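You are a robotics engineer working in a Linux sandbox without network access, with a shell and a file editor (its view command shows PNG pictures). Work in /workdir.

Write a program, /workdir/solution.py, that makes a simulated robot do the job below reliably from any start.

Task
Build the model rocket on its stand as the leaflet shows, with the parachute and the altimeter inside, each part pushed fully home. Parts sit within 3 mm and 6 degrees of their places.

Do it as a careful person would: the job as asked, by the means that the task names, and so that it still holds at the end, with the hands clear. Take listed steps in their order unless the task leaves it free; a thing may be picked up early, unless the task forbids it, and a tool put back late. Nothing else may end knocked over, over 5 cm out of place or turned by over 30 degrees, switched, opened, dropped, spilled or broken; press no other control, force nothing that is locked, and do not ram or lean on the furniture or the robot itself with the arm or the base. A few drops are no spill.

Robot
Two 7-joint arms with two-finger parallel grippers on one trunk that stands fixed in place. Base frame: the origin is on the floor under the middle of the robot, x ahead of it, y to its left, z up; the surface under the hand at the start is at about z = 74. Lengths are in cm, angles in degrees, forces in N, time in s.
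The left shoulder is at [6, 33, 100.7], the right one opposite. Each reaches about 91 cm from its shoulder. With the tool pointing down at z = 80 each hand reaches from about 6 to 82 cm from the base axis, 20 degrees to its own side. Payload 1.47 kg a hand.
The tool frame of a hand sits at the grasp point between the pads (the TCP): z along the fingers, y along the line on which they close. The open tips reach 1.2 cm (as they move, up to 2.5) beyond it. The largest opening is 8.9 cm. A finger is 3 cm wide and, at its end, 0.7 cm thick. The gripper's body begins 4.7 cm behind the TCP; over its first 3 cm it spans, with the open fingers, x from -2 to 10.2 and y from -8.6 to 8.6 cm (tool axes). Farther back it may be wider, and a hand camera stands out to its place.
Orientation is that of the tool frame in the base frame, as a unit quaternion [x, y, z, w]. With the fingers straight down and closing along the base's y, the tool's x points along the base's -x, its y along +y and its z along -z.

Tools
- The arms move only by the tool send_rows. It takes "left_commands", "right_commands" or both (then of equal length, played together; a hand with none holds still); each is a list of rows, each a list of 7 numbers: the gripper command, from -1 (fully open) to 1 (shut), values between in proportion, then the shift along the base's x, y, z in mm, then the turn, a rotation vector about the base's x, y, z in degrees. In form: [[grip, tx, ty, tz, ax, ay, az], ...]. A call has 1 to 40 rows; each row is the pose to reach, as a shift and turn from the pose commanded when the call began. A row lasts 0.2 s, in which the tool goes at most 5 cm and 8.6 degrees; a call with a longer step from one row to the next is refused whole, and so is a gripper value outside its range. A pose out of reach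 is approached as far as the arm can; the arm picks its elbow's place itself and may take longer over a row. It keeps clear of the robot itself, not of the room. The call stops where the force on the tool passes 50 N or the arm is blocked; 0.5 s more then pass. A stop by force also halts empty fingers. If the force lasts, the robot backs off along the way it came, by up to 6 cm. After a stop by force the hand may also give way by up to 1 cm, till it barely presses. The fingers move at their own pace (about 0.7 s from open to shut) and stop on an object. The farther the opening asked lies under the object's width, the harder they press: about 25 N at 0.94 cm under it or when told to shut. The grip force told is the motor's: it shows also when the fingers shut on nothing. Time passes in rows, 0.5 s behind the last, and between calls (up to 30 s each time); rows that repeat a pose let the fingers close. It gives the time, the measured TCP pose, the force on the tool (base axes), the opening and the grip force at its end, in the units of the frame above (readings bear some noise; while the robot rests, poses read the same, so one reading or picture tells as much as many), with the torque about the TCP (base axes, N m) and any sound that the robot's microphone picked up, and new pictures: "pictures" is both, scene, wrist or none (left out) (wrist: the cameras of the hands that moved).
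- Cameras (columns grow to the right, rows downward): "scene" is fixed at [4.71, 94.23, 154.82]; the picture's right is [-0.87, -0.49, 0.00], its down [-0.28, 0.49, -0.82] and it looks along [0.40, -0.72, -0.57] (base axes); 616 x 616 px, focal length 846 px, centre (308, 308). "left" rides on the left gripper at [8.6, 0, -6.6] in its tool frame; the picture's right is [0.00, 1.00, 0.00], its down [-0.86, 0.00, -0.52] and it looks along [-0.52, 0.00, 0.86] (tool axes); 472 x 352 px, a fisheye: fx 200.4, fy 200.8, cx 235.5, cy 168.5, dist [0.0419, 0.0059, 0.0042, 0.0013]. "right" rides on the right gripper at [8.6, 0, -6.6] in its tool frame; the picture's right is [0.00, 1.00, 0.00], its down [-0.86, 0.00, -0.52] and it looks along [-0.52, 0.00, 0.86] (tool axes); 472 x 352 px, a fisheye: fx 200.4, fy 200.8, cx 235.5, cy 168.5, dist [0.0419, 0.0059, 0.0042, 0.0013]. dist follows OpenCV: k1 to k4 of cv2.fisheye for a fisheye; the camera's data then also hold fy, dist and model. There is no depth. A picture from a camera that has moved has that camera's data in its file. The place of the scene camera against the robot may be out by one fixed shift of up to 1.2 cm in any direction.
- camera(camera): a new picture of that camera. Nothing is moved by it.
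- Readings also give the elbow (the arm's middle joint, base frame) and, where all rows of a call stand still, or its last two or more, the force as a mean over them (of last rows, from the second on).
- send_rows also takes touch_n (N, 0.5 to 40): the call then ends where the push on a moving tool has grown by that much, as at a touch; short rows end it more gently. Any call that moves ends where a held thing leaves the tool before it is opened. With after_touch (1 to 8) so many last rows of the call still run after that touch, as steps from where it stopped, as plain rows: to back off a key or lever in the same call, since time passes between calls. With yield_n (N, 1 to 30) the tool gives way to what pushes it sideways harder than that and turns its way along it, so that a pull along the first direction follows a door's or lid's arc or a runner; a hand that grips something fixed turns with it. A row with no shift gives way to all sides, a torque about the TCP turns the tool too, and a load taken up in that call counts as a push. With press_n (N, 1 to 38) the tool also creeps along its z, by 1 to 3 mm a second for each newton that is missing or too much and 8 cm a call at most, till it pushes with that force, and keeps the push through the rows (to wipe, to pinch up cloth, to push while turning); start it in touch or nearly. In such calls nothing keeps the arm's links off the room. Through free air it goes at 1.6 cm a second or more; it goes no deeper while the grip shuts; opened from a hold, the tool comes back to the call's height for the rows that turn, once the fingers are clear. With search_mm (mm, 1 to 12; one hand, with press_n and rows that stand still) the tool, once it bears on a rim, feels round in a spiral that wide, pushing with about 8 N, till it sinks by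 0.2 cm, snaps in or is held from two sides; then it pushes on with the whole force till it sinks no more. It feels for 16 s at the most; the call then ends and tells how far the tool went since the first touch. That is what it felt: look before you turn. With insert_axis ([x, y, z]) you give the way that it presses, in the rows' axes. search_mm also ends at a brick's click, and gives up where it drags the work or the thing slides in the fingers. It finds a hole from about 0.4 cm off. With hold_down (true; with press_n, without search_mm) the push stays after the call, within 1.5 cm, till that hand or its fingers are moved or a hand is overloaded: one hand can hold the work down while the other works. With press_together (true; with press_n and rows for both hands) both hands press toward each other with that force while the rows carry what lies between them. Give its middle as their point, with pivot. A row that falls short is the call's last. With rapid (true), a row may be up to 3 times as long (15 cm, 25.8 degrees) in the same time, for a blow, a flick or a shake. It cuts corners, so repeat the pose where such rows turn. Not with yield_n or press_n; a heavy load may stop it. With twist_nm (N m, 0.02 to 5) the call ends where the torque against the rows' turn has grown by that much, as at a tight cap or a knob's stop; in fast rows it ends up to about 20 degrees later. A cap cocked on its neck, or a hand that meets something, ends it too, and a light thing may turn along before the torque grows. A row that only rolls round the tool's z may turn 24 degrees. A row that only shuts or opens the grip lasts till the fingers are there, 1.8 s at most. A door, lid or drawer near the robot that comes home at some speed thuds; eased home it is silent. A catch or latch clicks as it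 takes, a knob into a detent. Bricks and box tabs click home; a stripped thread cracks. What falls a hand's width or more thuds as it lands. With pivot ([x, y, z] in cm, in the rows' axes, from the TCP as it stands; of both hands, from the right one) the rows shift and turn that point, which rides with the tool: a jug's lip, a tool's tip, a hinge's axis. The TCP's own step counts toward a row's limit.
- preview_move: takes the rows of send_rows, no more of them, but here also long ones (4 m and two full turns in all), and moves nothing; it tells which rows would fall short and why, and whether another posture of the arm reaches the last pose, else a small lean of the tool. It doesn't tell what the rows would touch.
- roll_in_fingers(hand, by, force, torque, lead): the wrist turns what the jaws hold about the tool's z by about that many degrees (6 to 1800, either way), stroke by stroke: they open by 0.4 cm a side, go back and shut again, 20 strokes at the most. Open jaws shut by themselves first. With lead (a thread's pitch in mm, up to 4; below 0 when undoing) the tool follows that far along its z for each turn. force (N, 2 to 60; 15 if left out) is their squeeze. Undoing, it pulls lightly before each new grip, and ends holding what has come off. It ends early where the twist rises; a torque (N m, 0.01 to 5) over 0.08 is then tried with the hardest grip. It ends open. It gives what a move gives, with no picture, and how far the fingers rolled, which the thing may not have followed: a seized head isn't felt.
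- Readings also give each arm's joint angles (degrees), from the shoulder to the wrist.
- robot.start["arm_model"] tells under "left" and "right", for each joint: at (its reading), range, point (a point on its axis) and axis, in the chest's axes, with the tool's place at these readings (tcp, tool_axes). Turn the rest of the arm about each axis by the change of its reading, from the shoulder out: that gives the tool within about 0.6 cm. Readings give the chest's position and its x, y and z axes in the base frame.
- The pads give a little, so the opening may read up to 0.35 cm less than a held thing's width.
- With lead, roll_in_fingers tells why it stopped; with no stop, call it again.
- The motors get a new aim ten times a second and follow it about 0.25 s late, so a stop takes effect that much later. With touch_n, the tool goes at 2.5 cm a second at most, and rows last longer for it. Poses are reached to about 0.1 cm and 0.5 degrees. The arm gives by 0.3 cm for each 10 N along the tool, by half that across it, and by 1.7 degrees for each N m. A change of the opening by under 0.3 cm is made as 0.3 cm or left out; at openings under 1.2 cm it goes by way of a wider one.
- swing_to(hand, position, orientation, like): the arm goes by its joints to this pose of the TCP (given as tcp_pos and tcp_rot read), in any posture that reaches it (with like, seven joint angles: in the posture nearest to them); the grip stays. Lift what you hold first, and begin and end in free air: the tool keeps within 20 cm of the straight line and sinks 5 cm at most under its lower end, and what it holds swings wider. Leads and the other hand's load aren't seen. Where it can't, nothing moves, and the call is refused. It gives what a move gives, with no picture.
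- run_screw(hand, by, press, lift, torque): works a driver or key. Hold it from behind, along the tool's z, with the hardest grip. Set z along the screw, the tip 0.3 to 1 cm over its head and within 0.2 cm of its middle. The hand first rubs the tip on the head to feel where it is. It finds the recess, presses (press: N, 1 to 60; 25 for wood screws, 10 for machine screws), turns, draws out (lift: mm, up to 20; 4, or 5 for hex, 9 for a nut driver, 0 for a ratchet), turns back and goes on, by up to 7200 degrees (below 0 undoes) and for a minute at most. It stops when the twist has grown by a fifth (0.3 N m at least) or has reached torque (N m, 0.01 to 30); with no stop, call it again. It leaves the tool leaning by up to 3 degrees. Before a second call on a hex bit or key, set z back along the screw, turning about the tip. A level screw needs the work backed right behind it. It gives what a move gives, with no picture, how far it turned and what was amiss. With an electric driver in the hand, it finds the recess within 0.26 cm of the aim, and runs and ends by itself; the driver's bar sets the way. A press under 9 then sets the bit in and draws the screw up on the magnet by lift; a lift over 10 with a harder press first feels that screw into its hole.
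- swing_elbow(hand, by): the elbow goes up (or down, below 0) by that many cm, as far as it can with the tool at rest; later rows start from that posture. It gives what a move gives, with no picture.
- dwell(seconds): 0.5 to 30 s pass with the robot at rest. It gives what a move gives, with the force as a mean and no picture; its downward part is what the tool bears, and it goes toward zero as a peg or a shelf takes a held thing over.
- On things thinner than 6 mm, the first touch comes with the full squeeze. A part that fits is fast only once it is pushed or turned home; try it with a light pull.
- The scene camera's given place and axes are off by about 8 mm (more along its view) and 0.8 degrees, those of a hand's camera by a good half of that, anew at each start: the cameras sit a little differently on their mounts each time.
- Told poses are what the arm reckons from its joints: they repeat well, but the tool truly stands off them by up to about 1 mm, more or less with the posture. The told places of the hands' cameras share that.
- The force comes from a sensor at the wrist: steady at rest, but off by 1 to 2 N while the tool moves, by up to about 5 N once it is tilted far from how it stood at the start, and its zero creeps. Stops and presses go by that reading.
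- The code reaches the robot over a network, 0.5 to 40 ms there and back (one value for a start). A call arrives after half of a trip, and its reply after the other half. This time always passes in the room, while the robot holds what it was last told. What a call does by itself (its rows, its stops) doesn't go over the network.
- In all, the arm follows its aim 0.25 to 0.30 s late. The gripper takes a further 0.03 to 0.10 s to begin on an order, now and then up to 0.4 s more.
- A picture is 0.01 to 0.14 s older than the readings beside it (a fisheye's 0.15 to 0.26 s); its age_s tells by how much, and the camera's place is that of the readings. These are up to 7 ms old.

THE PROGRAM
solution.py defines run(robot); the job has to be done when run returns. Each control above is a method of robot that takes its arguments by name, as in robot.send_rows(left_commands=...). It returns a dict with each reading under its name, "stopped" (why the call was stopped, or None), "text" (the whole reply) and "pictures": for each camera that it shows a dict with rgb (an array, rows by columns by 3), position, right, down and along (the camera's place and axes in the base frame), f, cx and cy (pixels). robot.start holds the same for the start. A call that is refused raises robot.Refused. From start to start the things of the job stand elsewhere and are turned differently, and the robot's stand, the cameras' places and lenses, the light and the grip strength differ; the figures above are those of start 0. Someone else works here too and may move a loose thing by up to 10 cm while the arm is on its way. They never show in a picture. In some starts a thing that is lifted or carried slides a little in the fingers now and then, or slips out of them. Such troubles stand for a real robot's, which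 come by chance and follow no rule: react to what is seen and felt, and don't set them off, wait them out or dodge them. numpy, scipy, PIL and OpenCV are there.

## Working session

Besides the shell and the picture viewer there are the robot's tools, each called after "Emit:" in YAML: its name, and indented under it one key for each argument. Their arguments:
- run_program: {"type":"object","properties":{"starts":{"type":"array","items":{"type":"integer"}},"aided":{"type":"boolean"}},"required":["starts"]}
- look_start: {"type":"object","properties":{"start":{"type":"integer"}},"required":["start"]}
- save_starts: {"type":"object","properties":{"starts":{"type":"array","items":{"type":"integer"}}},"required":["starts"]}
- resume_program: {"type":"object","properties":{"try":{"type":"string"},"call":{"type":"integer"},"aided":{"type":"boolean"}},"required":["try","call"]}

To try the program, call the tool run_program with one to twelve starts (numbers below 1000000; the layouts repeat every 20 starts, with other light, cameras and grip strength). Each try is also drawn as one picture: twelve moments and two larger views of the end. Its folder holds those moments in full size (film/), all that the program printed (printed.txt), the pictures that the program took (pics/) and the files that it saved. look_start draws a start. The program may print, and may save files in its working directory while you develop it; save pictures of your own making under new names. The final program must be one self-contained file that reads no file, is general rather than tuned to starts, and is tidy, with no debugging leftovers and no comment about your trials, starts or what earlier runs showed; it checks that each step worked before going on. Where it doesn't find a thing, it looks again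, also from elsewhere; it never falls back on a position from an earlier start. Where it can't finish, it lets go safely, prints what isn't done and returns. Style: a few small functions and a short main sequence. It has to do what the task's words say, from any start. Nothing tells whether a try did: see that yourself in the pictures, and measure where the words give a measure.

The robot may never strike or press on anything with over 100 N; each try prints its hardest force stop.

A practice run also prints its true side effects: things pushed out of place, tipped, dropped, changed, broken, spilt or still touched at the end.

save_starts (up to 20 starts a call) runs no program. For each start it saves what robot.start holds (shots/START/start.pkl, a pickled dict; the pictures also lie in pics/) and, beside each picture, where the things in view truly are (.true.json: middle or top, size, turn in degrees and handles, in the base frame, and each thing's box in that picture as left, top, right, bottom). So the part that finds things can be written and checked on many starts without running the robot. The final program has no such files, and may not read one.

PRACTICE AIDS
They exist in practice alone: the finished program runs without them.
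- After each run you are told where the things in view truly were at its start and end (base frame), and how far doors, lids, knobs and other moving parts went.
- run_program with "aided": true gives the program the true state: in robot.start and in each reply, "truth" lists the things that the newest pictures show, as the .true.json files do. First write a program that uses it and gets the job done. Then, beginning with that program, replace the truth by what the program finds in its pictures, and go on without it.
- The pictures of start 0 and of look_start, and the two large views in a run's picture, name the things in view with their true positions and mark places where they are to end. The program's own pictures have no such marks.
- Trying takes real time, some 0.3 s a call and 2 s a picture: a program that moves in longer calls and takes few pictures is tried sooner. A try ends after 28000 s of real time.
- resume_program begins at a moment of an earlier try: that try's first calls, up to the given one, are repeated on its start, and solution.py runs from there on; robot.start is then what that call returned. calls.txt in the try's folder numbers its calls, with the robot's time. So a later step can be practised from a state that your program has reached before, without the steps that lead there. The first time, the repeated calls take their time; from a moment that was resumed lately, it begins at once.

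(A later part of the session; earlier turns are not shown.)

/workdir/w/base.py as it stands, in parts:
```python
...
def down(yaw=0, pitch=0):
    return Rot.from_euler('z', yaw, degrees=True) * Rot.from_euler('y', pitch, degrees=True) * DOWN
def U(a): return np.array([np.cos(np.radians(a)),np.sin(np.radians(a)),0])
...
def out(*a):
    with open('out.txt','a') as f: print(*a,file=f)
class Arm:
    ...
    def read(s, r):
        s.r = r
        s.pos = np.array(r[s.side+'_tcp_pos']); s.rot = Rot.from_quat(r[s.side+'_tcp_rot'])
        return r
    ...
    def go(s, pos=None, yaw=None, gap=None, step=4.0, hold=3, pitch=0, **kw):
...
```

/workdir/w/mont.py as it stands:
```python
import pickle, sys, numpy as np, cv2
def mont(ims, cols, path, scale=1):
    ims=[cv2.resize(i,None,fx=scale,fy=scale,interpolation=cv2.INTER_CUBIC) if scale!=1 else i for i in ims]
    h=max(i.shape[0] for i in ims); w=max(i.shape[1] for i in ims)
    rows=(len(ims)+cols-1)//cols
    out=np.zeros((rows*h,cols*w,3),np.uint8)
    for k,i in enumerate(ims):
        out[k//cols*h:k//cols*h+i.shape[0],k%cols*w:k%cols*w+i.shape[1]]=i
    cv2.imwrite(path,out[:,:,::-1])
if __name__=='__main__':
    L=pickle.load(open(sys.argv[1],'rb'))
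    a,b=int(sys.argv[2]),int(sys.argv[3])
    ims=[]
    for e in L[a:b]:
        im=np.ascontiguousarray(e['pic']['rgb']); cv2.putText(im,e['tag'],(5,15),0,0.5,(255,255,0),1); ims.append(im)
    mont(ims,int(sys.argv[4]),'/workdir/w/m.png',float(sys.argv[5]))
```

Emit:
run_program:
  starts: [2,5,7,10,11,13,16,17]
  aided: true

```text
start 2: the program ran to its end; ended at 123 s after 82 calls; force stops 0; side effects: none; picture: runs/009_start2/film.png
truly, at the start (base frame, cm): rocket fin middle [40.3, 19.7, 77.3], turned 3.0 degrees; rocket fin middle [40.5, 15.2, 77.3], turned 3.0 degrees; rocket fin middle [40.8, 10.7, 77.3], turned 3.0 degrees; white body tube middle [53.8, 17.0, 78.5], turned 5.0 degrees; packed parachute middle [23.7, -2.2, 76.4], turned 126.0 degrees; blue coupler middle [55.0, -11.3, 75.7], turned -21.0 degrees; rocket altimeter middle [45.4, 27.3, 75.7], turned -119.0 degrees; clear payload tube middle [55.9, 7.3, 76.8], turned 168.0 degrees; red nose cone middle [29.2, 21.5, 77.8], turned -5.0 degrees; folded teal t-shirt middle [38.8, 49.8, 77.1], turned -89.0 degrees; rocket tail middle [43.1, -1.0, 79.0], turned -90.0 degrees; folded teal t-shirt middle [39.1, 50.2, 75.0], turned -91.0 degrees; fin holder middle [40.4, 15.2, 74.9], turned -87.0 degrees
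truly, at the end (base frame, cm): rocket fin middle [40.3, 19.7, 77.3], turned 3.0 degrees; rocket fin middle [40.5, 15.2, 77.3], turned 3.0 degrees; rocket fin middle [40.8, 10.7, 77.3], turned 3.0 degrees; white body tube middle [53.8, 17.0, 78.5], turned 5.0 degrees; packed parachute middle [23.7, -2.2, 76.4], turned 126.0 degrees; blue coupler middle [55.0, -11.3, 75.7], turned -21.0 degrees; rocket altimeter middle [45.4, 27.3, 75.7], turned -119.0 degrees; clear payload tube middle [55.9, 7.3, 76.8], turned 168.0 degrees; red nose cone middle [29.2, 21.5, 77.8], turned -5.0 degrees; fin holder middle [40.4, 15.2, 74.9], turned -87.0 degrees; rocket tail middle [43.1, -1.0, 79.0], turned -90.0 degrees; rocket leaflet middle [74.0, 0.8, 87.3], turned -95.0 degrees; folded teal t-shirt middle [38.8, 49.8, 77.1], turned -89.0 degrees; folded teal t-shirt middle [39.1, 50.2, 75.0], turned -91.0 degrees

start 5: the program ran to its end; ended at 118 s after 82 calls; force stops 0; side effects: none; picture: runs/009_start5/film.png
truly, at the start (base frame, cm): rocket fin middle [37.8, 19.9, 77.3], turned -24.0 degrees; rocket fin middle [36.0, 15.8, 77.3], turned -24.0 degrees; rocket fin middle [34.1, 11.7, 77.3], turned -24.0 degrees; white body tube middle [62.2, 2.9, 78.5], turned -92.0 degrees; packed parachute middle [46.0, -16.0, 76.4], turned 142.0 degrees; blue coupler middle [48.9, 11.0, 75.7], turned 131.0 degrees; rocket altimeter middle [42.7, -5.4, 75.7], turned -92.0 degrees; clear payload tube middle [35.3, -16.5, 76.8], turned -89.0 degrees; red nose cone middle [52.1, 18.4, 77.8], turned 26.0 degrees; fin holder middle [35.9, 15.8, 74.9], turned -114.0 degrees; rocket tail middle [48.1, -1.0, 79.0], turned -90.0 degrees; folded teal t-shirt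 middle [43.8, 49.8, 77.1], turned -89.0 degrees; folded teal t-shirt middle [44.1, 50.2, 75.0], turned -91.0 degrees
truly, at the end (base frame, cm): rocket fin middle [37.8, 19.9, 77.3], turned -24.0 degrees; rocket fin middle [36.0, 15.8, 77.3], turned -24.0 degrees; rocket fin middle [34.1, 11.7, 77.3], turned -24.0 degrees; white body tube middle [62.2, 2.9, 78.5], turned -92.0 degrees; packed parachute middle [46.0, -16.0, 76.4], turned 142.0 degrees; blue coupler middle [48.9, 11.0, 75.7], turned 131.0 degrees; rocket altimeter middle [42.7, -5.4, 75.7], turned -92.0 degrees; clear payload tube middle [35.3, -16.5, 76.8], turned -89.0 degrees; red nose cone middle [52.1, 18.4, 77.8], turned 26.0 degrees; fin holder middle [35.9, 15.8, 74.9], turned -114.0 degrees; rocket tail middle [48.1, -1.0, 79.0], turned -90.0 degrees; folded teal t-shirt middle [43.8, 49.8, 77.1], turned -89.0 degrees; folded teal t-shirt middle [44.1, 50.2, 75.0], turned -91.0 degrees

start 7: the program ran to its end; ended at 122 s after 82 calls; force stops 0; side effects: none; picture: runs/009_start7/film.png
truly, at the start (base frame, cm): rocket fin middle [28.9, 8.3, 77.3], turned 2.0 degrees; rocket fin middle [29.0, 3.8, 77.3], turned 2.0 degrees; rocket fin middle [29.1, -0.7, 77.3], turned 2.0 degrees; white body tube middle [44.2, -34.5, 78.5], turned 120.0 degrees; packed parachute middle [31.1, -10.0, 76.4], turned 28.0 degrees; blue coupler middle [49.8, -13.4, 75.7], turned -159.0 degrees; rocket altimeter middle [56.7, 22.3, 75.7], turned 112.0 degrees; clear payload tube middle [28.5, -30.5, 76.8], turned -78.0 degrees; red nose cone middle [44.0, 6.7, 77.8], turned -174.0 degrees; rocket tail middle [43.1, -11.0, 79.0], turned -90.0 degrees; folded teal t-shirt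 middle [38.8, 39.8, 77.1], turned -89.0 degrees; fin holder middle [28.9, 3.7, 74.9], turned -88.0 degrees; folded teal t-shirt middle [39.1, 40.2, 75.0], turned -91.0 degrees; rocket leaflet middle [70.3, -10.6, 87.3], turned -83.0 degrees
truly, at the end (base frame, cm): rocket fin middle [28.9, 8.3, 77.3], turned 2.0 degrees; rocket fin middle [29.0, 3.8, 77.3], turned 2.0 degrees; rocket fin middle [29.1, -0.7, 77.3], turned 2.0 degrees; white body tube middle [44.2, -34.5, 78.5], turned 120.0 degrees; packed parachute middle [31.1, -10.0, 76.4], turned 28.0 degrees; blue coupler middle [49.8, -13.4, 75.7], turned -159.0 degrees; rocket altimeter middle [56.7, 22.3, 75.7], turned 112.0 degrees; clear payload tube middle [28.5, -30.5, 76.8], turned -78.0 degrees; red nose cone middle [44.0, 6.7, 77.8], turned -174.0 degrees; fin holder middle [28.9, 3.7, 74.9], turned -88.0 degrees; rocket tail middle [43.1, -11.0, 79.0], turned -90.0 degrees; folded teal t-shirt middle [38.8, 39.8, 77.1], turned -89.0 degrees; folded teal t-shirt middle [39.1, 40.2, 75.0], turned -91.0 degrees; rocket leaflet middle [70.3, -10.6, 87.3], turned -83.0 degrees

start 10: the program ran to its end; ended at 121 s after 82 calls; force stops 0; side effects: none; picture: runs/009_start10/film.png
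truly, at the start (base frame, cm): rocket fin middle [38.5, 0.6, 77.3], turned 2.0 degrees; rocket fin middle [38.6, -3.9, 77.3], turned 2.0 degrees; rocket fin middle [38.8, -8.4, 77.3], turned 2.0 degrees; white body tube middle [53.3, -1.0, 78.5], turned -84.0 degrees; packed parachute middle [53.1, -20.6, 76.4], turned 26.0 degrees; blue coupler middle [46.1, -26.4, 75.7], turned -115.0 degrees; rocket altimeter middle [55.2, -10.3, 75.7], turned 171.0 degrees; clear payload tube middle [39.9, -33.9, 76.8], turned -121.0 degrees; red nose cone middle [30.8, 19.6, 77.8], turned 46.0 degrees; rocket tail middle [48.1, -11.0, 79.0], turned -90.0 degrees; fin holder middle [38.5, -3.9, 74.9], turned -88.0 degrees; folded teal t-shirt middle [43.8, 39.8, 77.1], turned -89.0 degrees; rocket leaflet middle [79.0, -19.8, 87.3], turned -78.0 degrees; folded teal t-shirt middle [44.1, 40.2, 75.0], turned -91.0 degrees
truly, at the end (base frame, cm): rocket fin middle [38.5, 0.6, 77.3], turned 2.0 degrees; rocket fin middle [38.6, -3.9, 77.3], turned 2.0 degrees; rocket fin middle [38.8, -8.4, 77.3], turned 2.0 degrees; white body tube middle [53.3, -1.0, 78.5], turned -84.0 degrees; packed parachute middle [53.1, -20.6, 76.4], turned 26.0 degrees; blue coupler middle [46.1, -26.4, 75.7], turned -115.0 degrees; rocket altimeter middle [55.2, -10.3, 75.7], turned 171.0 degrees; clear payload tube middle [39.9, -33.9, 76.8], turned -121.0 degrees; red nose cone middle [30.8, 19.6, 77.8], turned 46.0 degrees; fin holder middle [38.5, -3.9, 74.9], turned -88.0 degrees; rocket tail middle [48.1, -11.0, 79.0], turned -90.0 degrees; rocket leaflet middle [79.0, -19.8, 87.3], turned -78.0 degrees

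start 11: the program ran to its end; ended at 118 s after 82 calls; force stops 0; side effects: none; picture: runs/009_start11/film.png
truly, at the start (base frame, cm): rocket fin middle [36.5, 16.0, 77.3], turned 31.0 degrees; rocket fin middle [38.8, 12.1, 77.3], turned 31.0 degrees; rocket fin middle [41.1, 8.2, 77.3], turned 31.0 degrees; white body tube middle [67.0, 9.9, 78.5], turned 172.0 degrees; packed parachute middle [54.2, 8.7, 76.4], turned 103.0 degrees; blue coupler middle [57.3, -16.3, 75.7], turned -55.0 degrees; rocket altimeter middle [55.3, -4.9, 75.7], turned 132.0 degrees; clear payload tube middle [35.8, -28.5, 76.8], turned -108.0 degrees; red nose cone middle [50.9, 20.3, 77.8], turned 159.0 degrees; rocket tail middle [48.1, -6.0, 79.0], turned -90.0 degrees; folded teal t-shirt middle [43.8, 44.8, 77.1], turned -89.0 degrees; folded teal t-shirt middle [44.1, 45.2, 75.0], turned -91.0 degrees; fin holder middle [38.7, 12.0, 74.9], turned -59.0 degrees
truly, at the end (base frame, cm): rocket fin middle [36.5, 16.0, 77.3], turned 31.0 degrees; rocket fin middle [38.8, 12.1, 77.3], turned 31.0 degrees; rocket fin middle [41.1, 8.2, 77.3], turned 31.0 degrees; white body tube middle [67.0, 9.9, 78.5], turned 172.0 degrees; packed parachute middle [54.2, 8.7, 76.4], turned 103.0 degrees; blue coupler middle [57.3, -16.3, 75.7], turned -55.0 degrees; rocket altimeter middle [55.3, -4.9, 75.7], turned 132.0 degrees; clear payload tube middle [35.8, -28.5, 76.8], turned -108.0 degrees; red nose cone middle [50.9, 20.3, 77.8], turned 159.0 degrees; fin holder middle [38.7, 12.0, 74.9], turned -59.0 degrees; rocket tail middle [48.1, -6.0, 79.0], turned -90.0 degrees; folded teal t-shirt middle [43.8, 44.8, 77.1], turned -89.0 degrees; folded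 teal t-shirt middle [44.1, 45.2, 75.0], turned -91.0 degrees

start 13: the program ran to its end; ended at 120 s after 82 calls; force stops 0; side effects: none; picture: runs/009_start13/film.png
truly, at the start (base frame, cm): rocket fin middle [39.0, 13.2, 77.3], turned 11.0 degrees; rocket fin middle [39.9, 8.8, 77.3], turned 11.0 degrees; rocket fin middle [40.8, 4.4, 77.3], turned 11.0 degrees; white body tube middle [64.1, 4.5, 78.5], turned 19.0 degrees; packed parachute middle [41.2, -12.0, 76.4], turned 4.0 degrees; blue coupler middle [47.0, -29.6, 75.7], turned -48.0 degrees; rocket altimeter middle [46.0, -2.2, 75.7], turned 84.0 degrees; clear payload tube middle [53.5, -19.0, 76.8], turned 65.0 degrees; red nose cone middle [61.9, -7.5, 77.8], turned 91.0 degrees; rocket tail middle [48.1, -11.0, 79.0], turned -90.0 degrees; fin holder middle [39.8, 8.8, 74.9], turned -79.0 degrees; folded teal t-shirt middle [43.8, 39.8, 77.1], turned -89.0 degrees; folded teal t-shirt middle [44.1, 40.2, 75.0], turned -91.0 degrees
truly, at the end (base frame, cm): rocket fin middle [39.0, 13.2, 77.3], turned 11.0 degrees; rocket fin middle [39.9, 8.8, 77.3], turned 11.0 degrees; rocket fin middle [40.8, 4.4, 77.3], turned 11.0 degrees; white body tube middle [64.1, 4.5, 78.5], turned 19.0 degrees; packed parachute middle [41.2, -12.0, 76.4], turned 4.0 degrees; blue coupler middle [47.0, -29.6, 75.7], turned -48.0 degrees; rocket altimeter middle [46.0, -2.2, 75.7], turned 84.0 degrees; clear payload tube middle [53.5, -19.0, 76.8], turned 65.0 degrees; red nose cone middle [61.9, -7.5, 77.8], turned 91.0 degrees; fin holder middle [39.8, 8.8, 74.9], turned -79.0 degrees; rocket tail middle [48.1, -11.0, 79.0], turned -90.0 degrees; folded teal t-shirt middle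 [43.8, 39.8, 77.1], turned -89.0 degrees; folded teal t-shirt middle [44.1, 40.2, 75.0], turned -91.0 degrees

start 16: the program ran to its end; ended at 122 s after 82 calls; force stops 0; side effects: none; picture: runs/009_start16/film.png
truly, at the start (base frame, cm): rocket fin middle [34.3, 16.8, 77.3], turned 29.0 degrees; rocket fin middle [36.5, 12.8, 77.3], turned 29.0 degrees; rocket fin middle [38.6, 8.9, 77.3], turned 29.0 degrees; white body tube middle [34.4, -3.1, 78.5], turned 17.0 degrees; packed parachute middle [42.6, -22.7, 76.4], turned 116.0 degrees; blue coupler middle [36.6, -31.9, 75.7], turned 92.0 degrees; rocket altimeter middle [53.9, -3.0, 75.7], turned 22.0 degrees; clear payload tube middle [55.7, -12.4, 76.8], turned 66.0 degrees; red nose cone middle [64.9, 11.7, 77.8], turned -87.0 degrees; rocket tail middle [48.1, -11.0, 79.0], turned -90.0 degrees; fin holder middle [36.4, 12.8, 74.9], turned -61.0 degrees; rocket leaflet middle [72.8, -19.4, 87.3], turned -91.0 degrees; folded teal t-shirt middle [43.8, 39.8, 77.1], turned -89.0 degrees; folded teal t-shirt middle [44.1, 40.2, 75.0], turned -91.0 degrees
truly, at the end (base frame, cm): rocket fin middle [34.3, 16.8, 77.3], turned 29.0 degrees; rocket fin middle [36.5, 12.8, 77.3], turned 29.0 degrees; rocket fin middle [38.6, 8.9, 77.3], turned 29.0 degrees; white body tube middle [34.4, -3.1, 78.5], turned 17.0 degrees; packed parachute middle [42.6, -22.7, 76.4], turned 116.0 degrees; blue coupler middle [36.6, -31.9, 75.7], turned 92.0 degrees; rocket altimeter middle [53.9, -3.0, 75.7], turned 22.0 degrees; clear payload tube middle [55.7, -12.4, 76.8], turned 66.0 degrees; red nose cone middle [64.9, 11.7, 77.8], turned -87.0 degrees; fin holder middle [36.4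, 12.8, 74.9], turned -61.0 degrees; rocket tail middle [48.1, -11.0, 79.0], turned -90.0 degrees; folded teal t-shirt middle [43.8, 39.8, 77.1], turned -89.0 degrees; folded teal t-shirt middle [44.1, 40.2, 75.0], turned -91.0 degrees

start 17: the program ran to its end; ended at 121 s after 82 calls; force stops 0; side effects: none; picture: runs/009_start17/film.png
truly, at the start (base frame, cm): rocket fin middle [34.7, 5.4, 77.3], turned -10.0 degrees; rocket fin middle [33.9, 1.0, 77.3], turned -10.0 degrees; rocket fin middle [33.1, -3.4, 77.3], turned -10.0 degrees; white body tube middle [39.7, -28.0, 78.5], turned -123.0 degrees; packed parachute middle [50.4, -12.1, 76.4], turned 15.0 degrees; blue coupler middle [24.0, -34.2, 75.7], turned -44.0 degrees; rocket altimeter middle [46.6, -37.2, 75.7], turned -115.0 degrees; clear payload tube middle [51.0, -25.6, 76.8], turned -146.0 degrees; red nose cone middle [56.4, -4.0, 77.8], turned -165.0 degrees; rocket tail middle [43.1, -16.0, 79.0], turned -90.0 degrees; fin holder middle [33.8, 1.0, 74.9], turned -100.0 degrees; rocket leaflet middle [74.7, -22.4, 87.3], turned -89.0 degrees; folded teal t-shirt middle [38.8, 34.8, 77.1], turned -89.0 degrees; folded teal t-shirt middle [39.1, 35.2, 75.0], turned -91.0 degrees
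truly, at the end (base frame, cm): rocket fin middle [34.7, 5.4, 77.3], turned -10.0 degrees; rocket fin middle [33.9, 1.0, 77.3], turned -10.0 degrees; rocket fin middle [33.1, -3.4, 77.3], turned -10.0 degrees; white body tube middle [39.7, -28.0, 78.5], turned -123.0 degrees; packed parachute middle [50.4, -12.1, 76.4], turned 15.0 degrees; blue coupler middle [24.0, -34.2, 75.7], turned -44.0 degrees; rocket altimeter middle [46.6, -37.2, 75.7], turned -115.0 degrees; clear payload tube middle [51.0, -25.6, 76.8], turned -146.0 degrees; red nose cone middle [56.4, -4.0, 77.8], turned -165.0 degrees; fin holder middle [33.8, 1.0, 74.9], turned -100.0 degrees; rocket tail middle [43.1, -16.0, 79.0], turned -90.0 degrees; folded teal t-shirt middle [38.8, 34.8, 77.1], turned -89.0 degrees; folded teal t-shirt middle [39.1, 35.2, 75.0], turned -91.0 degrees
```

```bash
cd /workdir; cat runs/009_start17/out.txt | cut -c1-1500; python3 w/mont.py runs/009_start17/log.pkl 0 30 5 0.7
```

```text
right 0 [114.9, -51.8, -79.7, 133.4, -54.6, 71.3, -114.3]
right 0 [125.2, -51.4, -89.6, 120.0, -55.1, 72.2, -120.4]
right 60 [117.5, -39.5, -87.0, 124.1, -43.9, 66.2, -67.5]
right 120 [82.1, -34.8, -64.1, 148.2, -38.3, 55.6, -13.2]
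right 180 [81.3, -19.6, -51.9, 130.1, -17.2, 63.3, 38.8]
right 240 [76.9, 2.6, -49.5, 130.3, 3.1, 47.8, 85.3]
right 270 [80.0, 2.8, -46.2, 130.0, 2.7, 48.0, 122.2]
left 0 [51.0, 32.3, 2.7, 87.0, -1.7, 60.8, -126.0]
left 0 [46.5, 42.2, 2.5, 70.7, -1.9, 67.1, -131.0]
left 60 [57.6, 21.3, -7.7, 100.6, 3.3, 58.6, -71.4]
left 120 [64.8, 18.6, -13.9, 110.2, 5.7, 51.8, -12.0]
left 180 [69.7, 30.4, -22.8, 79.2, 12.1, 72.7, 45.9]
left 240 [83.3, 30.7, -32.9, 95.1, 18.9, 59.8, 104.4]
left 270 [74.7, 52.3, -32.9, 59.8, 26.4, 74.4, 135.7]
{'stopped': None, 'text': "left hand would fall short: row 1, 2, 3 (row 1: the arm would meet the robot's body; short by 0.0 cm and 25.0 degrees; no clear posture reaches the last pose from here)", 'left hand would fall short': "row 1, 2, 3 (row 1: the arm would meet the robot's body; short by 0.0 cm and 25.0 degrees; no clear posture reaches the last pose from here)", 'truth': [{'name': 'rocket fin', 'centre': [34.7, 5.4, 77.3], 'size': [5.8, 0.8, 5.0], 'yaw': -10.0, 'tilt': 0, 'foot_top_z': [74.8, 79.7]}, {'name': 'rocket fin', 'centre': [33.9, 1.0, 77.3], 'size': [5.8, 0.8, 5.0], 'yaw': -10.0, 'tilt': 0, 'foot_top_z': [74.8, 79.7]}, {'name': 'rocket fin', 'centre': [33.1, -3.4, 77.3], 'size': [5.8, 0.8, 5.0], 'yaw': -10.0, 'tilt': 0, 'foot_top_z': [74.8, 79.7]}, {'name': 'white body tube', 'centre': [39.7, -28.0, 78.5], 'size': [4.3, 4.3, 9.0], 'yaw': -123.0, 'tilt': 0, 'foot_top_z': [74.0, 83.0]}, {'name': 'packed parachute', 'centre': [50.4, -12.1, 76.4], 'size': [3.3, 3.3, 4.8], 'yaw': 15.0, 'tilt': 0, 'foot_top_z': [74.0, 78.8]}, {'name': 'blue coupler', 'centre': [24.0, -34.2, 75.7], 'size': [4.3, 4.3, 3.5], 'yaw': -44.0, 'tilt': 0, 'foot_top_z': [74.0, 77.5]}, {'name': 'rocket altimeter', 'centre': [46.6, -37.2, 75.7], 'size': [2.2, 2.2, 3.4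], 'yaw': -115.0, 'tilt': 0, 'foot_top_z': [74.0, 77.4]}, {'name': 'clear payload tube', 'centre': [51.0, -25.6, 76.8], 'size': [4.3, 4.3, 5.6], 'yaw': -146.0, 'tilt': 0, 'foot_top_z': [74.0, 79.6]}, {'name': 'red nose cone', 'cen
time_s: 121.1
left_tcp_pos: [33.8, 1.02, 87.55]
left_tcp_rot: [0.966, 0.257, 0.001, -0.002]
left_wrist_force: [-0.1, -0.2, 0.1]
left_mean force: [-0.05, -0.31, -0.1]
left_moment: [0.04, -0.01, 0.01]
left_finger_gap: 8.9
left_gripper_force: 0.0
left_joint angles: [50.4, -1.2, -1.3, 134.6, -0.3, 46.9, 79.1]
left_elbow: [9.0, 29.51, 130.1]
right_tcp_pos: [35.98, -36.02, 110.03]
right_tcp_rot: [0.0, 1.0, 0.0, 0.001]
right_wrist_force: [0.0, 0.3, 0.2]
right_mean force: [0.0, 0.17, 0.15]
right_moment: [-0.04, 0.0, 0.0]
right_finger_gap: 8.9
right_gripper_force: 0.1
right_joint angles: [67.7, -55.5, -40.0, 122.6, -33.1, 103.0, -146.1]
right_elbow: [0.81, -54.49, 120.61]
left joints allow a turn about the tool's z of: [250.0, -90.0]
chest position: [-0.0, 0.0, 100.68]
chest axes: [[1.0, 0.0, 0.0], [0.0, 1.0, 0.0], [0.0, 0.0, 1.0]]
```

View /workdir/w/m.png

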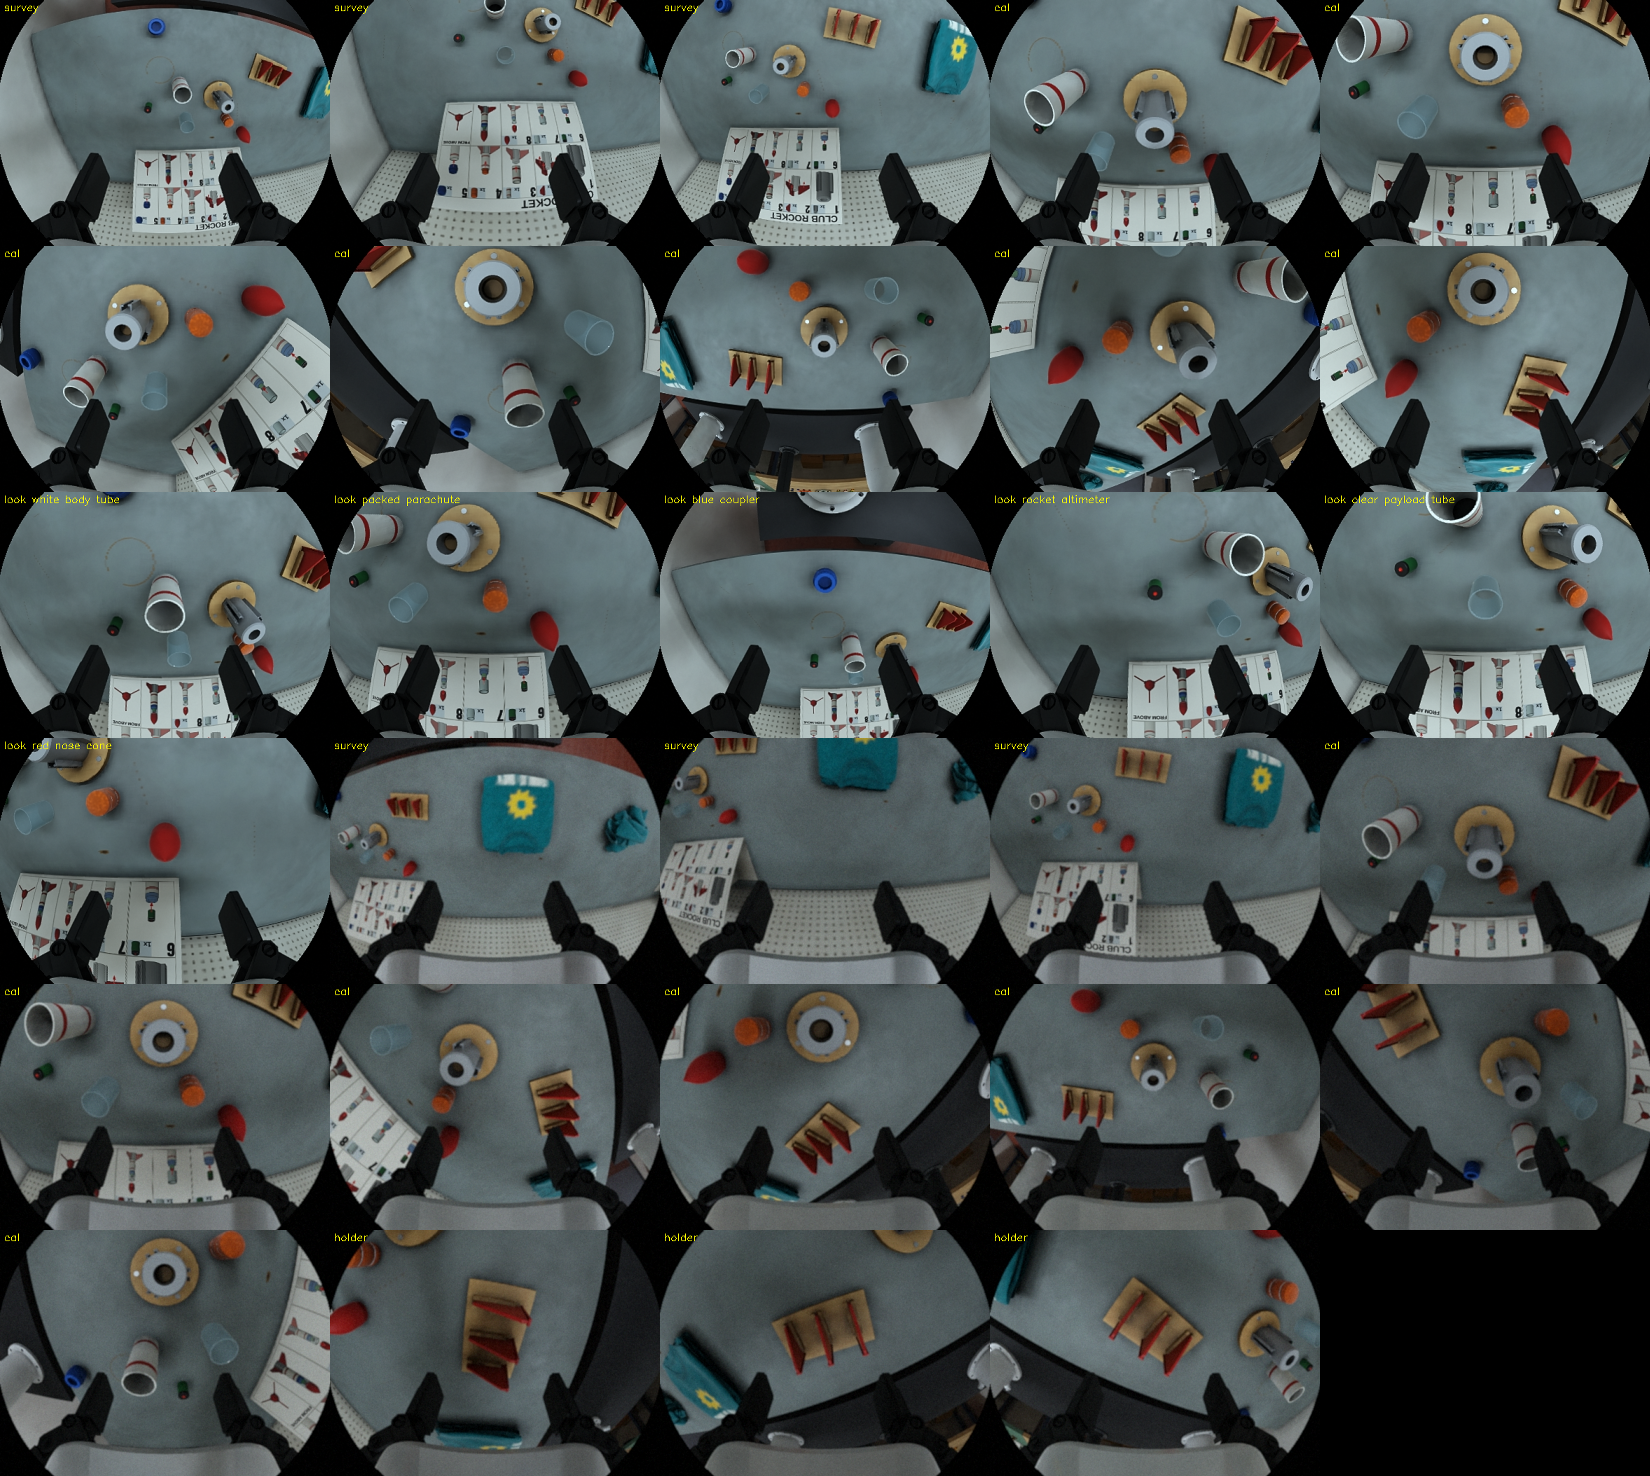

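```bash
cd /workdir; sed -n '28,40p;66,83p' runs/009_start17/calls.txt | cut -c1-260; python3 - <<'E'
import pickle,numpy as np,glob
from scipy.spatial.transform import Rotation as Rot
for f in sorted(glob.glob('runs/009_*/log.pkl')):
    L=pickle.load(open(f,'rb')); print(f)
    o=[]
    for e in L:
        R=Rot.from_quat(e['quat']).as_matrix(); yaw=np.degrees(np.arctan2(-R[1,0],-R[0,0]))
        o.append('%s%d%s'%(e['tag'][0],round(yaw),'' if R[2,2]<-0.9995 else '!'))
        if e['tag'].startswith('look'):
            t=[t for t in e['truth'] if t['name']==e['tag'][5:]]
            if not t or np.linalg.norm(e['pos'][:2]-t[0]['centre'][:2])>0.4 or e['pos'][2]>90.5: o.append(str((e['side'],e['pos'],t and t[0]['centre'])))
    print(' '.join(o))
E
```

```text
28 44.9 s send_rows
29 46.9 s send_rows
30 46.9 s camera
31 48.1 s send_rows
32 51.1 s send_rows
33 52.0 s send_rows
34 52.0 s camera
35 53.0 s send_rows
36 55.4 s send_rows
37 57.4 s send_rows
38 57.4 s camera
39 58.6 s send_rows
40 60.5 s send_rows
66 97.7 s send_rows
67 97.7 s camera
68 99.9 s send_rows
69 99.9 s camera
70 103.9 s send_rows
71 107.1 s send_rows
72 108.5 s send_rows
73 111.0 s send_rows
74 112.7 s send_rows
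75 112.7 s camera
76 114.9 s send_rows
77 116.9 s send_rows
78 116.9 s camera
79 119.1 s send_rows
80 121.1 s send_rows
81 121.1 s camera
82 121.1 s preview_move
runs/009_start10/log.pkl
s0 s0 s0 c0 c0 c-60 c-120 c180 c120 c90 l0 l0 l0 l0 s0 s0 s0 c0 c0 c60 c120 c180 c-120 c-90 l23 l23 h85 h144 h-155
runs/009_start11/log.pkl
s0 s0 s0 c0 c0 c-60 c-120 c-180 c120 c90 l0 l0 l0 s0 s0 s0 c0 c0 c60 c120 c180 c-120 c-102 l122 ('left', array([66.64, 10.6 , 83.61]), [67.0, 9.9, 78.5]) l122 l122 h-147 h-88 h-28
runs/009_start13/log.pkl
s0 s0 s0 c0 c0 c-60 c-120 c180 c120 c90 l0 l0 l0 l0 s0 s0 s0 c0 c0 c60 c120 c180 c-120 c-90 l21 l21 h92 h152 h-148
runs/009_start16/log.pkl
s0 s0 s0 c0 c0 c-60 c-120 c-180 c120 c90 l0 l0 l0 l0 l0 s0 s0 s0 c0 c0 c60 c120 c-180 c-120 c-90 l22 h111 h171 h-129
runs/009_start17/log.pkl
s0 s0 s0 c0 c0 c-60 c-120 c-180 c120 c90 l0 l0 l0 ('right', array([ 24.  , -34.17,  94.85]), [24.0, -34.2, 75.7]) l0 l0 l0 s0 s0 s0 c0 c0 c60 c120 c180 c-120 c-90 h90 h150 h-150
runs/009_start2/log.pkl
s0 s0 s0 c0 c0 c-60 c-120 c-180 c120 c90 l0 s0 s0 s0 c0 c0 c60 c120 c180 c-120 c-90 l0 l0 l0 l0 l0 h63 h123 h-177
runs/009_start5/log.pkl
s0 s0 s0 c0 c0 c-60 c-120 c-180 c120 c90 l0 l0 l0 s0 s0 s0 c0 c0 c60 c120 c-180 c-120 c-90 l0 l0 l0 h36 h96 h156
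runs/009_start7/log.pkl
s0 s0 s0 c0 c0 c-60 c-120 c180 c120 c90 l0 l0 l0 l0 s0 s0 s0 c0 c0 c60 c120 c180 c-120 c-90 l0 l0 h62 h122 h-178
```

```bash
cd /workdir; cat runs/009_start11/out.txt | head -16 | cut -c1-200; cat runs/009_start11/calls.txt | sed -n '56,68p'; cat w/base.py > solution.py; cat >> solution.py <<'E'
def run(robot):
    L=Arm(robot,'left',240); R=Arm(robot,'right')
    def show(r): out([l for l in r['text'].split('\n') if not any(k in l for k in ('force','moment','gap','chest','right'))])
    show(robot.start)
    show(L.go([47.85,-14,88],270,hold=4))
    show(L.go(None,135,hold=0))
    show(L.go([47.85,-14,106],0))
E
```

```text
right 0 [29.9, 11.2, 3.0, 118.3, -0.8, 50.6, -146.5]
right 0 [26.9, 21.8, 2.2, 103.3, -1.0, 55.0, -150.4]
right 60 [35.3, 16.5, -7.6, 107.5, 2.6, 55.9, -93.6]
right 120 [38.8, 0.0, -10.9, 134.2, 0.4, 45.8, -32.4]
right 180 [41.1, 5.7, -8.5, 111.5, 0.9, 62.6, 32.0]
right 240 [49.1, 19.1, -15.8, 108.0, 6.3, 53.7, 90.4]
right 270 [56.2, 20.4, -18.0, 106.4, 7.6, 54.4, 124.9]
left 0 [173.8, -42.5, -116.6, 97.2, -41.1, 66.9, -111.5]
left 0 [175.3, -59.5, -108.0, 79.4, -56.2, 80.3, -113.2]
left 60 [156.5, -41.2, -102.7, 107.7, -43.8, 68.5, -50.9]
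left 120 [156.9, -29.4, -110.2, 117.6, -34.0, 56.4, 4.2]
left 180 [174.0, -36.2, -114.5, 90.4, -33.6, 75.5, 63.9]
left 240 [171.4, -35.2, -115.5, 106.7, -36.5, 61.7, 130.4]
left 270 [175.4, -71.0, -90.6, 88.4, -71.2, 89.9, 161.9]
{'stopped': None, 'text': 'left hand would fall short: row 1, 2, 3 (row 1: joint 2, 7 at its end (1 is at the shoulder); short by 0.2 cm and 122.0 degrees; no clear posture reaches the last pose from 
time_s: 118.1
56 81.5 s send_rows
57 81.5 s camera
58 85.5 s send_rows
59 87.1 s send_rows
60 89.9 s send_rows
61 91.5 s send_rows
62 91.5 s camera
63 92.7 s send_rows
64 94.6 s send_rows
65 96.6 s send_rows
66 96.6 s camera
67 97.8 s send_rows
68 99.8 s send_rows
```

```bash
cd /workdir; python3 - <<'E'
import pickle,numpy as np
for s in range(20):
    d=pickle.load(open(f'shots/{s}/start.pkl','rb'))
    print(s,*[ (np.round(d[k+'_tcp_pos']).astype(int).tolist(),np.round(d[k+'_joint angles']).astype(int).tolist()) for k in('left','right')], np.round(d['left_tcp_rot'],1),np.round(d['right_tcp_rot'],1))
E
cat w/base.py > solution.py; cat >> solution.py <<'E'
def run(robot):
    def show(t,r): out(t,[l[:230] for l in r['text'].split('\n') if not any(k in l for k in ('force','moment','gap','chest','elbow','time_s')) and not l.startswith('right' if side=='left' else 'left')])
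    A={}
    for side,sg in (('right',-1),('left',1)):
        try: r=robot.swing_to(hand=side,position=[44,sg*40,116],orientation=down(sg*60).as_quat().tolist(),like=[-10,10,0,100,0,90,-125])
        except robot.Refused as e: out('refused',e); continue
        show('swing',r)
        a=A[side]=Arm(robot,side,sg*60); a.read(r); a.aim=a.pos.copy(); a.arot=a.rot
    tail=np.array([42.85,-16,0]) 
    side='left'; a=A[side]
    show('high',a.go(tail+[0,0,110],180))
    for d,yaw in ((0,180),(120,300),(240,60),(120,-60)):
        a.go(tail+4.5*U(d)+[0,0,110],180,hold=0)
        if abs(yaw-180)>150: a.go(None,60)
        a.go(tail+4.5*U(d)+[0,0,100],yaw); 
        show('prev',robot.preview_move(left_commands=[[1,0,0,-205,0,0,0]]))
        show('low %d'%yaw,a.go(tail+4.5*U(d)+[0,0,88],yaw,gap=0.4))
    a.go([*a.aim[:2],110],60); show('park',a.go([44,40,116],60,gap=8.8))
    for side,sg in (('right',-1),('left',1)):
        a=A[side]
        for p in ([24,sg*34],[24,sg*2],[24,sg*18],[69,sg*34],[66,0]):
            for yaw in (0,60,120,180,240,300):
                w=sg*yaw-a.yaw; d=(np.array([*p,100])-a.aim)*10
                r=robot.preview_move(**{side+'_commands':[[0,*(d/2),0,0,w/2],[0,*d,0,0,w],[0,*(d-[0,0,225]),0,0,w]]})
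                out(side,p,yaw,r['text'][:200])
E
```

```text
0 ([38, 33, 109], [62, -46, -39, 123, -27, 95, -151]) ([46, -3, 104], [24, 4, 13, 100, -1, 76, -142]) [0. 1. 0. 0.] [0. 1. 0. 0.]
1 ([33, 22, 113], [77, -45, -31, 120, -22, 99, -130]) ([46, -5, 104], [24, 2, 12, 103, 0, 75, -145]) [ 0.  1. -0.  0.] [-0.  1.  0. -0.]
2 ([51, 39, 106], [87, -39, -70, 105, -37, 90, -158]) ([39, -5, 113], [39, -8, 2, 99, 0, 89, -140]) [-0.  1.  0.  0.] [0. 1. 0. 0.]
3 ([43, 16, 105], [60, -16, -31, 116, -8, 77, -148]) ([44, -14, 104], [84, -18, -50, 116, -14, 77, -142]) [0. 1. 0. 0.] [0. 1. 0. 0.]
4 ([36, 16, 111], [61, -28, -23, 117, -10, 89, -139]) ([41, -21, 109], [79, -33, -44, 117, -22, 88, -140]) [0. 1. 0. 0.] [-0.  1.  0.  0.]
5 ([40, 23, 106], [36, -26, -16, 125, -7, 80, -157]) ([36, -15, 112], [61, -25, -22, 115, -9, 89, -139]) [0. 1. 0. 0.] [ 0.  1. -0.  0.]
6 ([36, 29, 108], [80, -55, -41, 125, -33, 100, -134]) ([46, 0, 110], [30, 10, 11, 83, -2, 88, -139]) [0. 1. 0. 0.] [0. 1. 0. 0.]
7 ([43, 18, 107], [59, -18, -30, 116, -9, 80, -149]) ([38, -10, 112], [47, -16, -9, 108, -3, 88, -142]) [0. 1. 0. 0.] [0. 1. 0. 0.]
8 ([41, 21, 104], [78, -33, -46, 124, -24, 81, -139]) ([45, -11, 103], [32, -6, -2, 114, 0, 72, -150]) [-0.  1.  0.  0.] [ 0.  1.  0. -0.]
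9 ([38, 27, 109], [79, -48, -42, 122, -30, 97, -136]) ([52, -9, 104], [5, 8, 24, 97, -3, 76, -150]) [0. 1. 0. 0.] [-0.  1.  0.  0.]
10 ([37, 11, 108], [52, -19, -14, 118, -5, 81, -141]) ([42, -19, 106], [82, -29, -48, 118, -21, 83, -139]) [0. 1. 0. 0.] [ 0.  1. -0.  0.]
11 ([41, 31, 107], [78, -48, -49, 121, -34, 94, -142]) ([38, -9, 106], [45, -16, -7, 117, -2, 78, -142]) [0. 1. 0. 0.] [0. 1. 0. 0.]
12 ([38, 27, 113], [59, -36, -31, 116, -18, 95, -149]) ([38, -10, 108], [48, -17, -10, 115, -3, 82, -141]) [0. 1. 0. 0.] [0. 1. 0. 0.]
13 ([42, 20, 108], [38, -19, -14, 116, -5, 82, -155]) ([40, -22, 105], [78, -37, -46, 125, -26, 83, -138]) [-0.  1.  0.  0.] [0. 1. 0. 0.]
14 ([46, 23, 108], [65, -20, -42, 112, -13, 83, -154]) ([43, -16, 104], [83, -23, -50, 119, -18, 77, -140]) [0. 1. 0. 0.] [0. 1. 0. 0.]
15 ([40, 23, 105], [37, -25, -16, 127, -7, 77, -157]) ([42, -20, 105], [81, -32, -48, 122, -23, 81, -139]) [ 0.  1.  0. -0.] [-0.  1.  0.  0.]
16 ([41, 22, 110], [37, -22, -15, 116, -6, 86, -157]) ([44, -16, 106], [86, -23, -51, 115, -18, 80, -140]) [0. 1. 0. 0.] [0. 1. 0. 0.]
17 ([51, 4, 104], [7, 13, 29, 91, -6, 78, -143]) ([44, -29, 103], [66, -32, -48, 126, -24, 78, -153]) [-0.  1. -0. -0.] [-0.  1.  0.  0.]
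18 ([46, 23, 104], [73, -23, -50, 119, -18, 76, -151]) ([43, -17, 105], [85, -25, -50, 118, -20, 79, -139]) [0. 1. 0. 0.] [-0.  1. -0.  0.]
19 ([40, 23, 110], [85, -40, -45, 116, -28, 95, -135]) ([45, -13, 102], [46, -8, -17, 117, -3, 72, -150]) [0. 1. 0. 0.] [0. 1. 0. 0.]
```

Emit:
run_program:
  starts: [17]

```text
start 17: the program ran to its end; ended at 53 s after 82 calls; force stops 0; side effects: none; picture: runs/010_start17/film.png
truly, at the start (base frame, cm): rocket fin middle [34.7, 5.4, 77.3], turned -10.0 degrees; rocket fin middle [33.9, 1.0, 77.3], turned -10.0 degrees; rocket fin middle [33.1, -3.4, 77.3], turned -10.0 degrees; white body tube middle [39.7, -28.0, 78.5], turned -123.0 degrees; packed parachute middle [50.4, -12.1, 76.4], turned 15.0 degrees; blue coupler middle [24.0, -34.2, 75.7], turned -44.0 degrees; rocket altimeter middle [46.6, -37.2, 75.7], turned -115.0 degrees; clear payload tube middle [51.0, -25.6, 76.8], turned -146.0 degrees; red nose cone middle [56.4, -4.0, 77.8], turned -165.0 degrees; rocket tail middle [43.1, -16.0, 79.0], turned -90.0 degrees; fin holder middle [33.8, 1.0, 74.9], turned -100.0 degrees; rocket leaflet middle [74.7, -22.4, 87.3], turned -89.0 degrees; folded teal t-shirt middle [38.8, 34.8, 77.1], turned -89.0 degrees; folded teal t-shirt middle [39.1, 35.2, 75.0], turned -91.0 degrees
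truly, at the end (base frame, cm): rocket fin middle [34.7, 5.4, 77.3], turned -10.0 degrees; rocket fin middle [33.9, 1.0, 77.3], turned -10.0 degrees; rocket fin middle [33.1, -3.4, 77.3], turned -10.0 degrees; white body tube middle [39.7, -28.0, 78.5], turned -123.0 degrees; packed parachute middle [50.4, -12.1, 76.4], turned 15.0 degrees; blue coupler middle [24.0, -34.2, 75.7], turned -44.0 degrees; rocket altimeter middle [46.6, -37.2, 75.7], turned -115.0 degrees; clear payload tube middle [51.0, -25.6, 76.8], turned -146.0 degrees; red nose cone middle [56.4, -4.0, 77.8], turned -165.0 degrees; folded teal t-shirt middle [38.8, 34.8, 77.1], turned -89.0 degrees; folded teal t-shirt middle [39.1, 35.2, 75.0], turned -91.0 degrees; rocket tail middle [43.1, -16.0, 79.0], turned -90.0 degrees
```

```bash
cd /workdir; cat $(ls -d runs/*_start17 | tail -1)/out.txt | cut -c1-420
```

```text
swing ['right_tcp_pos: [44.0, -39.96, 116.02]', 'right_tcp_rot: [0.5, 0.866, 0.001, 0.002]', 'right_joint angles: [-8.9, -15.3, -1.3, 100.9, -0.2, 94.1, -130.1]']
swing ['left_tcp_pos: [43.89, 40.16, 116.01]', 'left_tcp_rot: [-0.501, 0.866, -0.003, 0.0]', 'left_joint angles: [-9.9, -15.2, -0.8, 100.8, 0.1, 94.3, -130.6]']
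high ['left_tcp_pos: [42.94, -16.19, 110.04]', 'left_tcp_rot: [1.0, -0.002, -0.002, 0.003]', 'left_joint angles: [37.5, 38.8, 34.3, 44.3, -20.7, 101.2, 61.1]', "left joints allow a turn about the tool's z of: [240.0, -120.0]"]
prev ['every row is in reach']
low 180 ['left_tcp_pos: [46.67, -15.97, 87.97]', 'left_tcp_rot: [1.0, -0.001, -0.003, 0.003]', 'left_joint angles: [30.0, 40.6, 28.9, 78.4, -19.8, 65.9, 60.9]', "left joints allow a turn about the tool's z of: [250.0, -130.0]"]
prev ['every row is in reach']
low 300 ['left_tcp_pos: [40.44, -12.13, 88.03]', 'left_tcp_rot: [0.5, 0.866, 0.001, 0.002]', 'left_joint angles: [43.9, 23.7, 10.1, 100.8, -5.2, 55.9, 176.1]', "left joints allow a turn about the tool's z of: [360.0, 0.0]"]
prev ['every row is in reach']
low 60 ['left_tcp_pos: [40.54, -19.95, 87.97]', 'left_tcp_rot: [-0.499, 0.867, 0.002, 0.001]', 'left_joint angles: [32.7, 41.4, 34.6, 79.5, -24.2, 66.8, -49.8]', "left joints allow a turn about the tool's z of: [140.0, -250.0]"]
prev ['every row is in reach']
low -60 ['left_tcp_pos: [40.56, -12.09, 88.05]', 'left_tcp_rot: [0.5, 0.866, 0.003, 0.003]', 'left_joint angles: [12.8, 32.4, 48.1, 99.6, -27.7, 60.4, -169.5]', "left joints allow a turn about the tool's z of: [20.0, -360.0]"]
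park ['left_tcp_pos: [43.95, 40.0, 116.03]', 'left_tcp_rot: [-0.499, 0.866, 0.002, -0.001]', 'left_joint angles: [-3.4, -15.1, -5.6, 100.6, -1.6, 94.6, -129.1]', "left joints allow a turn about the tool's z of: [50.0, -310.0]"]
right [24, -34] 0 right hand would fall short: row 3 (row 3: the arm would meet the robot's body; short by 16.9 cm and 0.0 degrees; no clear posture reaches the last pose from here; it does with the tool turned by [-11
right [24, -34] 60 every row is in reach
right [24, -34] 120 every row is in reach
right [24, -34] 180 right hand would fall short: row 3 (row 3: the arm would meet the robot's body; short by 1.5 cm and 0.0 degrees; another posture of the arm reaches the last pose)
right [24, -34] 240 right hand would fall short: row 3 (row 3: the arm would meet the robot's body; short by 1.5 cm and 0.0 degrees; another posture of the arm reaches the last pose)
right [24, -34] 300 right hand would fall short: row 3 (row 3: the arm would meet the robot's body; short by 1.5 cm and 0.0 degrees; another posture of the arm reaches the last pose)
right [24, -2] 0 every row is in reach
right [24, -2] 60 every row is in reach
right [24, -2] 120 every row is in reach
right [24, -2] 180 every row is in reach
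right [24, -2] 240 every row is in reach
right [24, -2] 300 every row is in reach
right [24, -18] 0 every row is in reach
right [24, -18] 60 every row is in reach
right [24, -18] 120 every row is in reach
right [24, -18] 180 every row is in reach
right [24, -18] 240 every row is in reach
right [24, -18] 300 every row is in reach
right [69, -34] 0 every row is in reach
right [69, -34] 60 every row is in reach
right [69, -34] 120 every row is in reach
right [69, -34] 180 every row is in reach
right [69, -34] 240 every row is in reach
right [69, -34] 300 every row is in reach
right [66, 0] 0 right hand would fall short: row 2 (row 2: the arm is stretched; short by 0.7 cm and 1.0 degrees; another posture of the arm reaches the last pose)
right [66, 0] 60 right hand would fall short: row 2 (row 2: the arm is stretched; short by 0.7 cm and 0.0 degrees; another posture of the arm reaches the last pose)
right [66, 0] 120 right hand would fall short: row 2 (row 2: the arm is stretched; short by 0.8 cm and 1.0 degrees; another posture of the arm reaches the last pose)
right [66, 0] 180 right hand would fall short: row 2 (row 2: the arm is stretched; short by 0.8 cm and 2.0 degrees; another posture of the arm reaches the last pose)
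right [66, 0] 240 right hand would fall short: row 2 (row 2: the arm is stretched; short by 0.7 cm and 2.0 degrees; another posture of the arm reaches the last pose)
right [66, 0] 300 right hand would fall short: row 2 (row 2: the arm is stretched; short by 0.6 cm and 3.0 degrees; another posture of the arm reaches the last pose)
left [24, 34] 0 left hand would fall short: row 3 (row 3: the arm would meet the robot's body; short by 16.9 cm and 0.0 degrees; no clear posture reaches the last pose from here; it does with the tool turned by [-15.
left [24, 34] 60 every row is in reach
left [24, 34] 120 every row is in reach
left [24, 34] 180 every row is in reach
left [24, 34] 240 left hand would fall short: row 3 (row 3: the arm would meet the robot's body; short by 1.1 cm and 0.0 degrees; another posture of the arm reaches the last pose)
left [24, 34] 300 every row is in reach
left [24, 2] 0 every row is in reach
left [24, 2] 60 every row is in reach
left [24, 2] 120 every row is in reach
left [24, 2] 180 every row is in reach
left [24, 2] 240 every row is in reach
left [24, 2] 300 every row is in reach
left [24, 18] 0 every row is in reach
left [24, 18] 60 every row is in reach
left [24, 18] 120 every row is in reach
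left [24, 18] 180 every row is in reach
left [24, 18] 240 every row is in reach
left [24, 18] 300 every row is in reach
left [69, 34] 0 every row is in reach
left [69, 34] 60 every row is in reach
left [69, 34] 120 every row is in reach
left [69, 34] 180 every row is in reach
left [69, 34] 240 every row is in reach
left [69, 34] 300 every row is in reach
left [66, 0] 0 left hand would fall short: row 2 (row 2: the arm is stretched; short by 0.8 cm and 1.0 degrees; another posture of the arm reaches the last pose)
left [66, 0] 60 left hand would fall short: row 2 (row 2: the arm is stretched; short by 1.0 cm and 0.0 degrees; another posture of the arm reaches the last pose)
left [66, 0] 120 left hand would fall short: row 2 (row 2: the arm is stretched; short by 1.0 cm and 1.0 degrees; another posture of the arm reaches the last pose)
left [66, 0] 180 left hand would fall short: row 2 (row 2: the arm is stretched; short by 0.8 cm and 2.0 degrees; another posture of the arm reaches the last pose)
left [66, 0] 240 left hand would fall short: row 2 (row 2: the arm is stretched; short by 0.6 cm and 2.0 degrees; another posture of the arm reaches the last pose)
left [66, 0] 300 every row is in reach
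```

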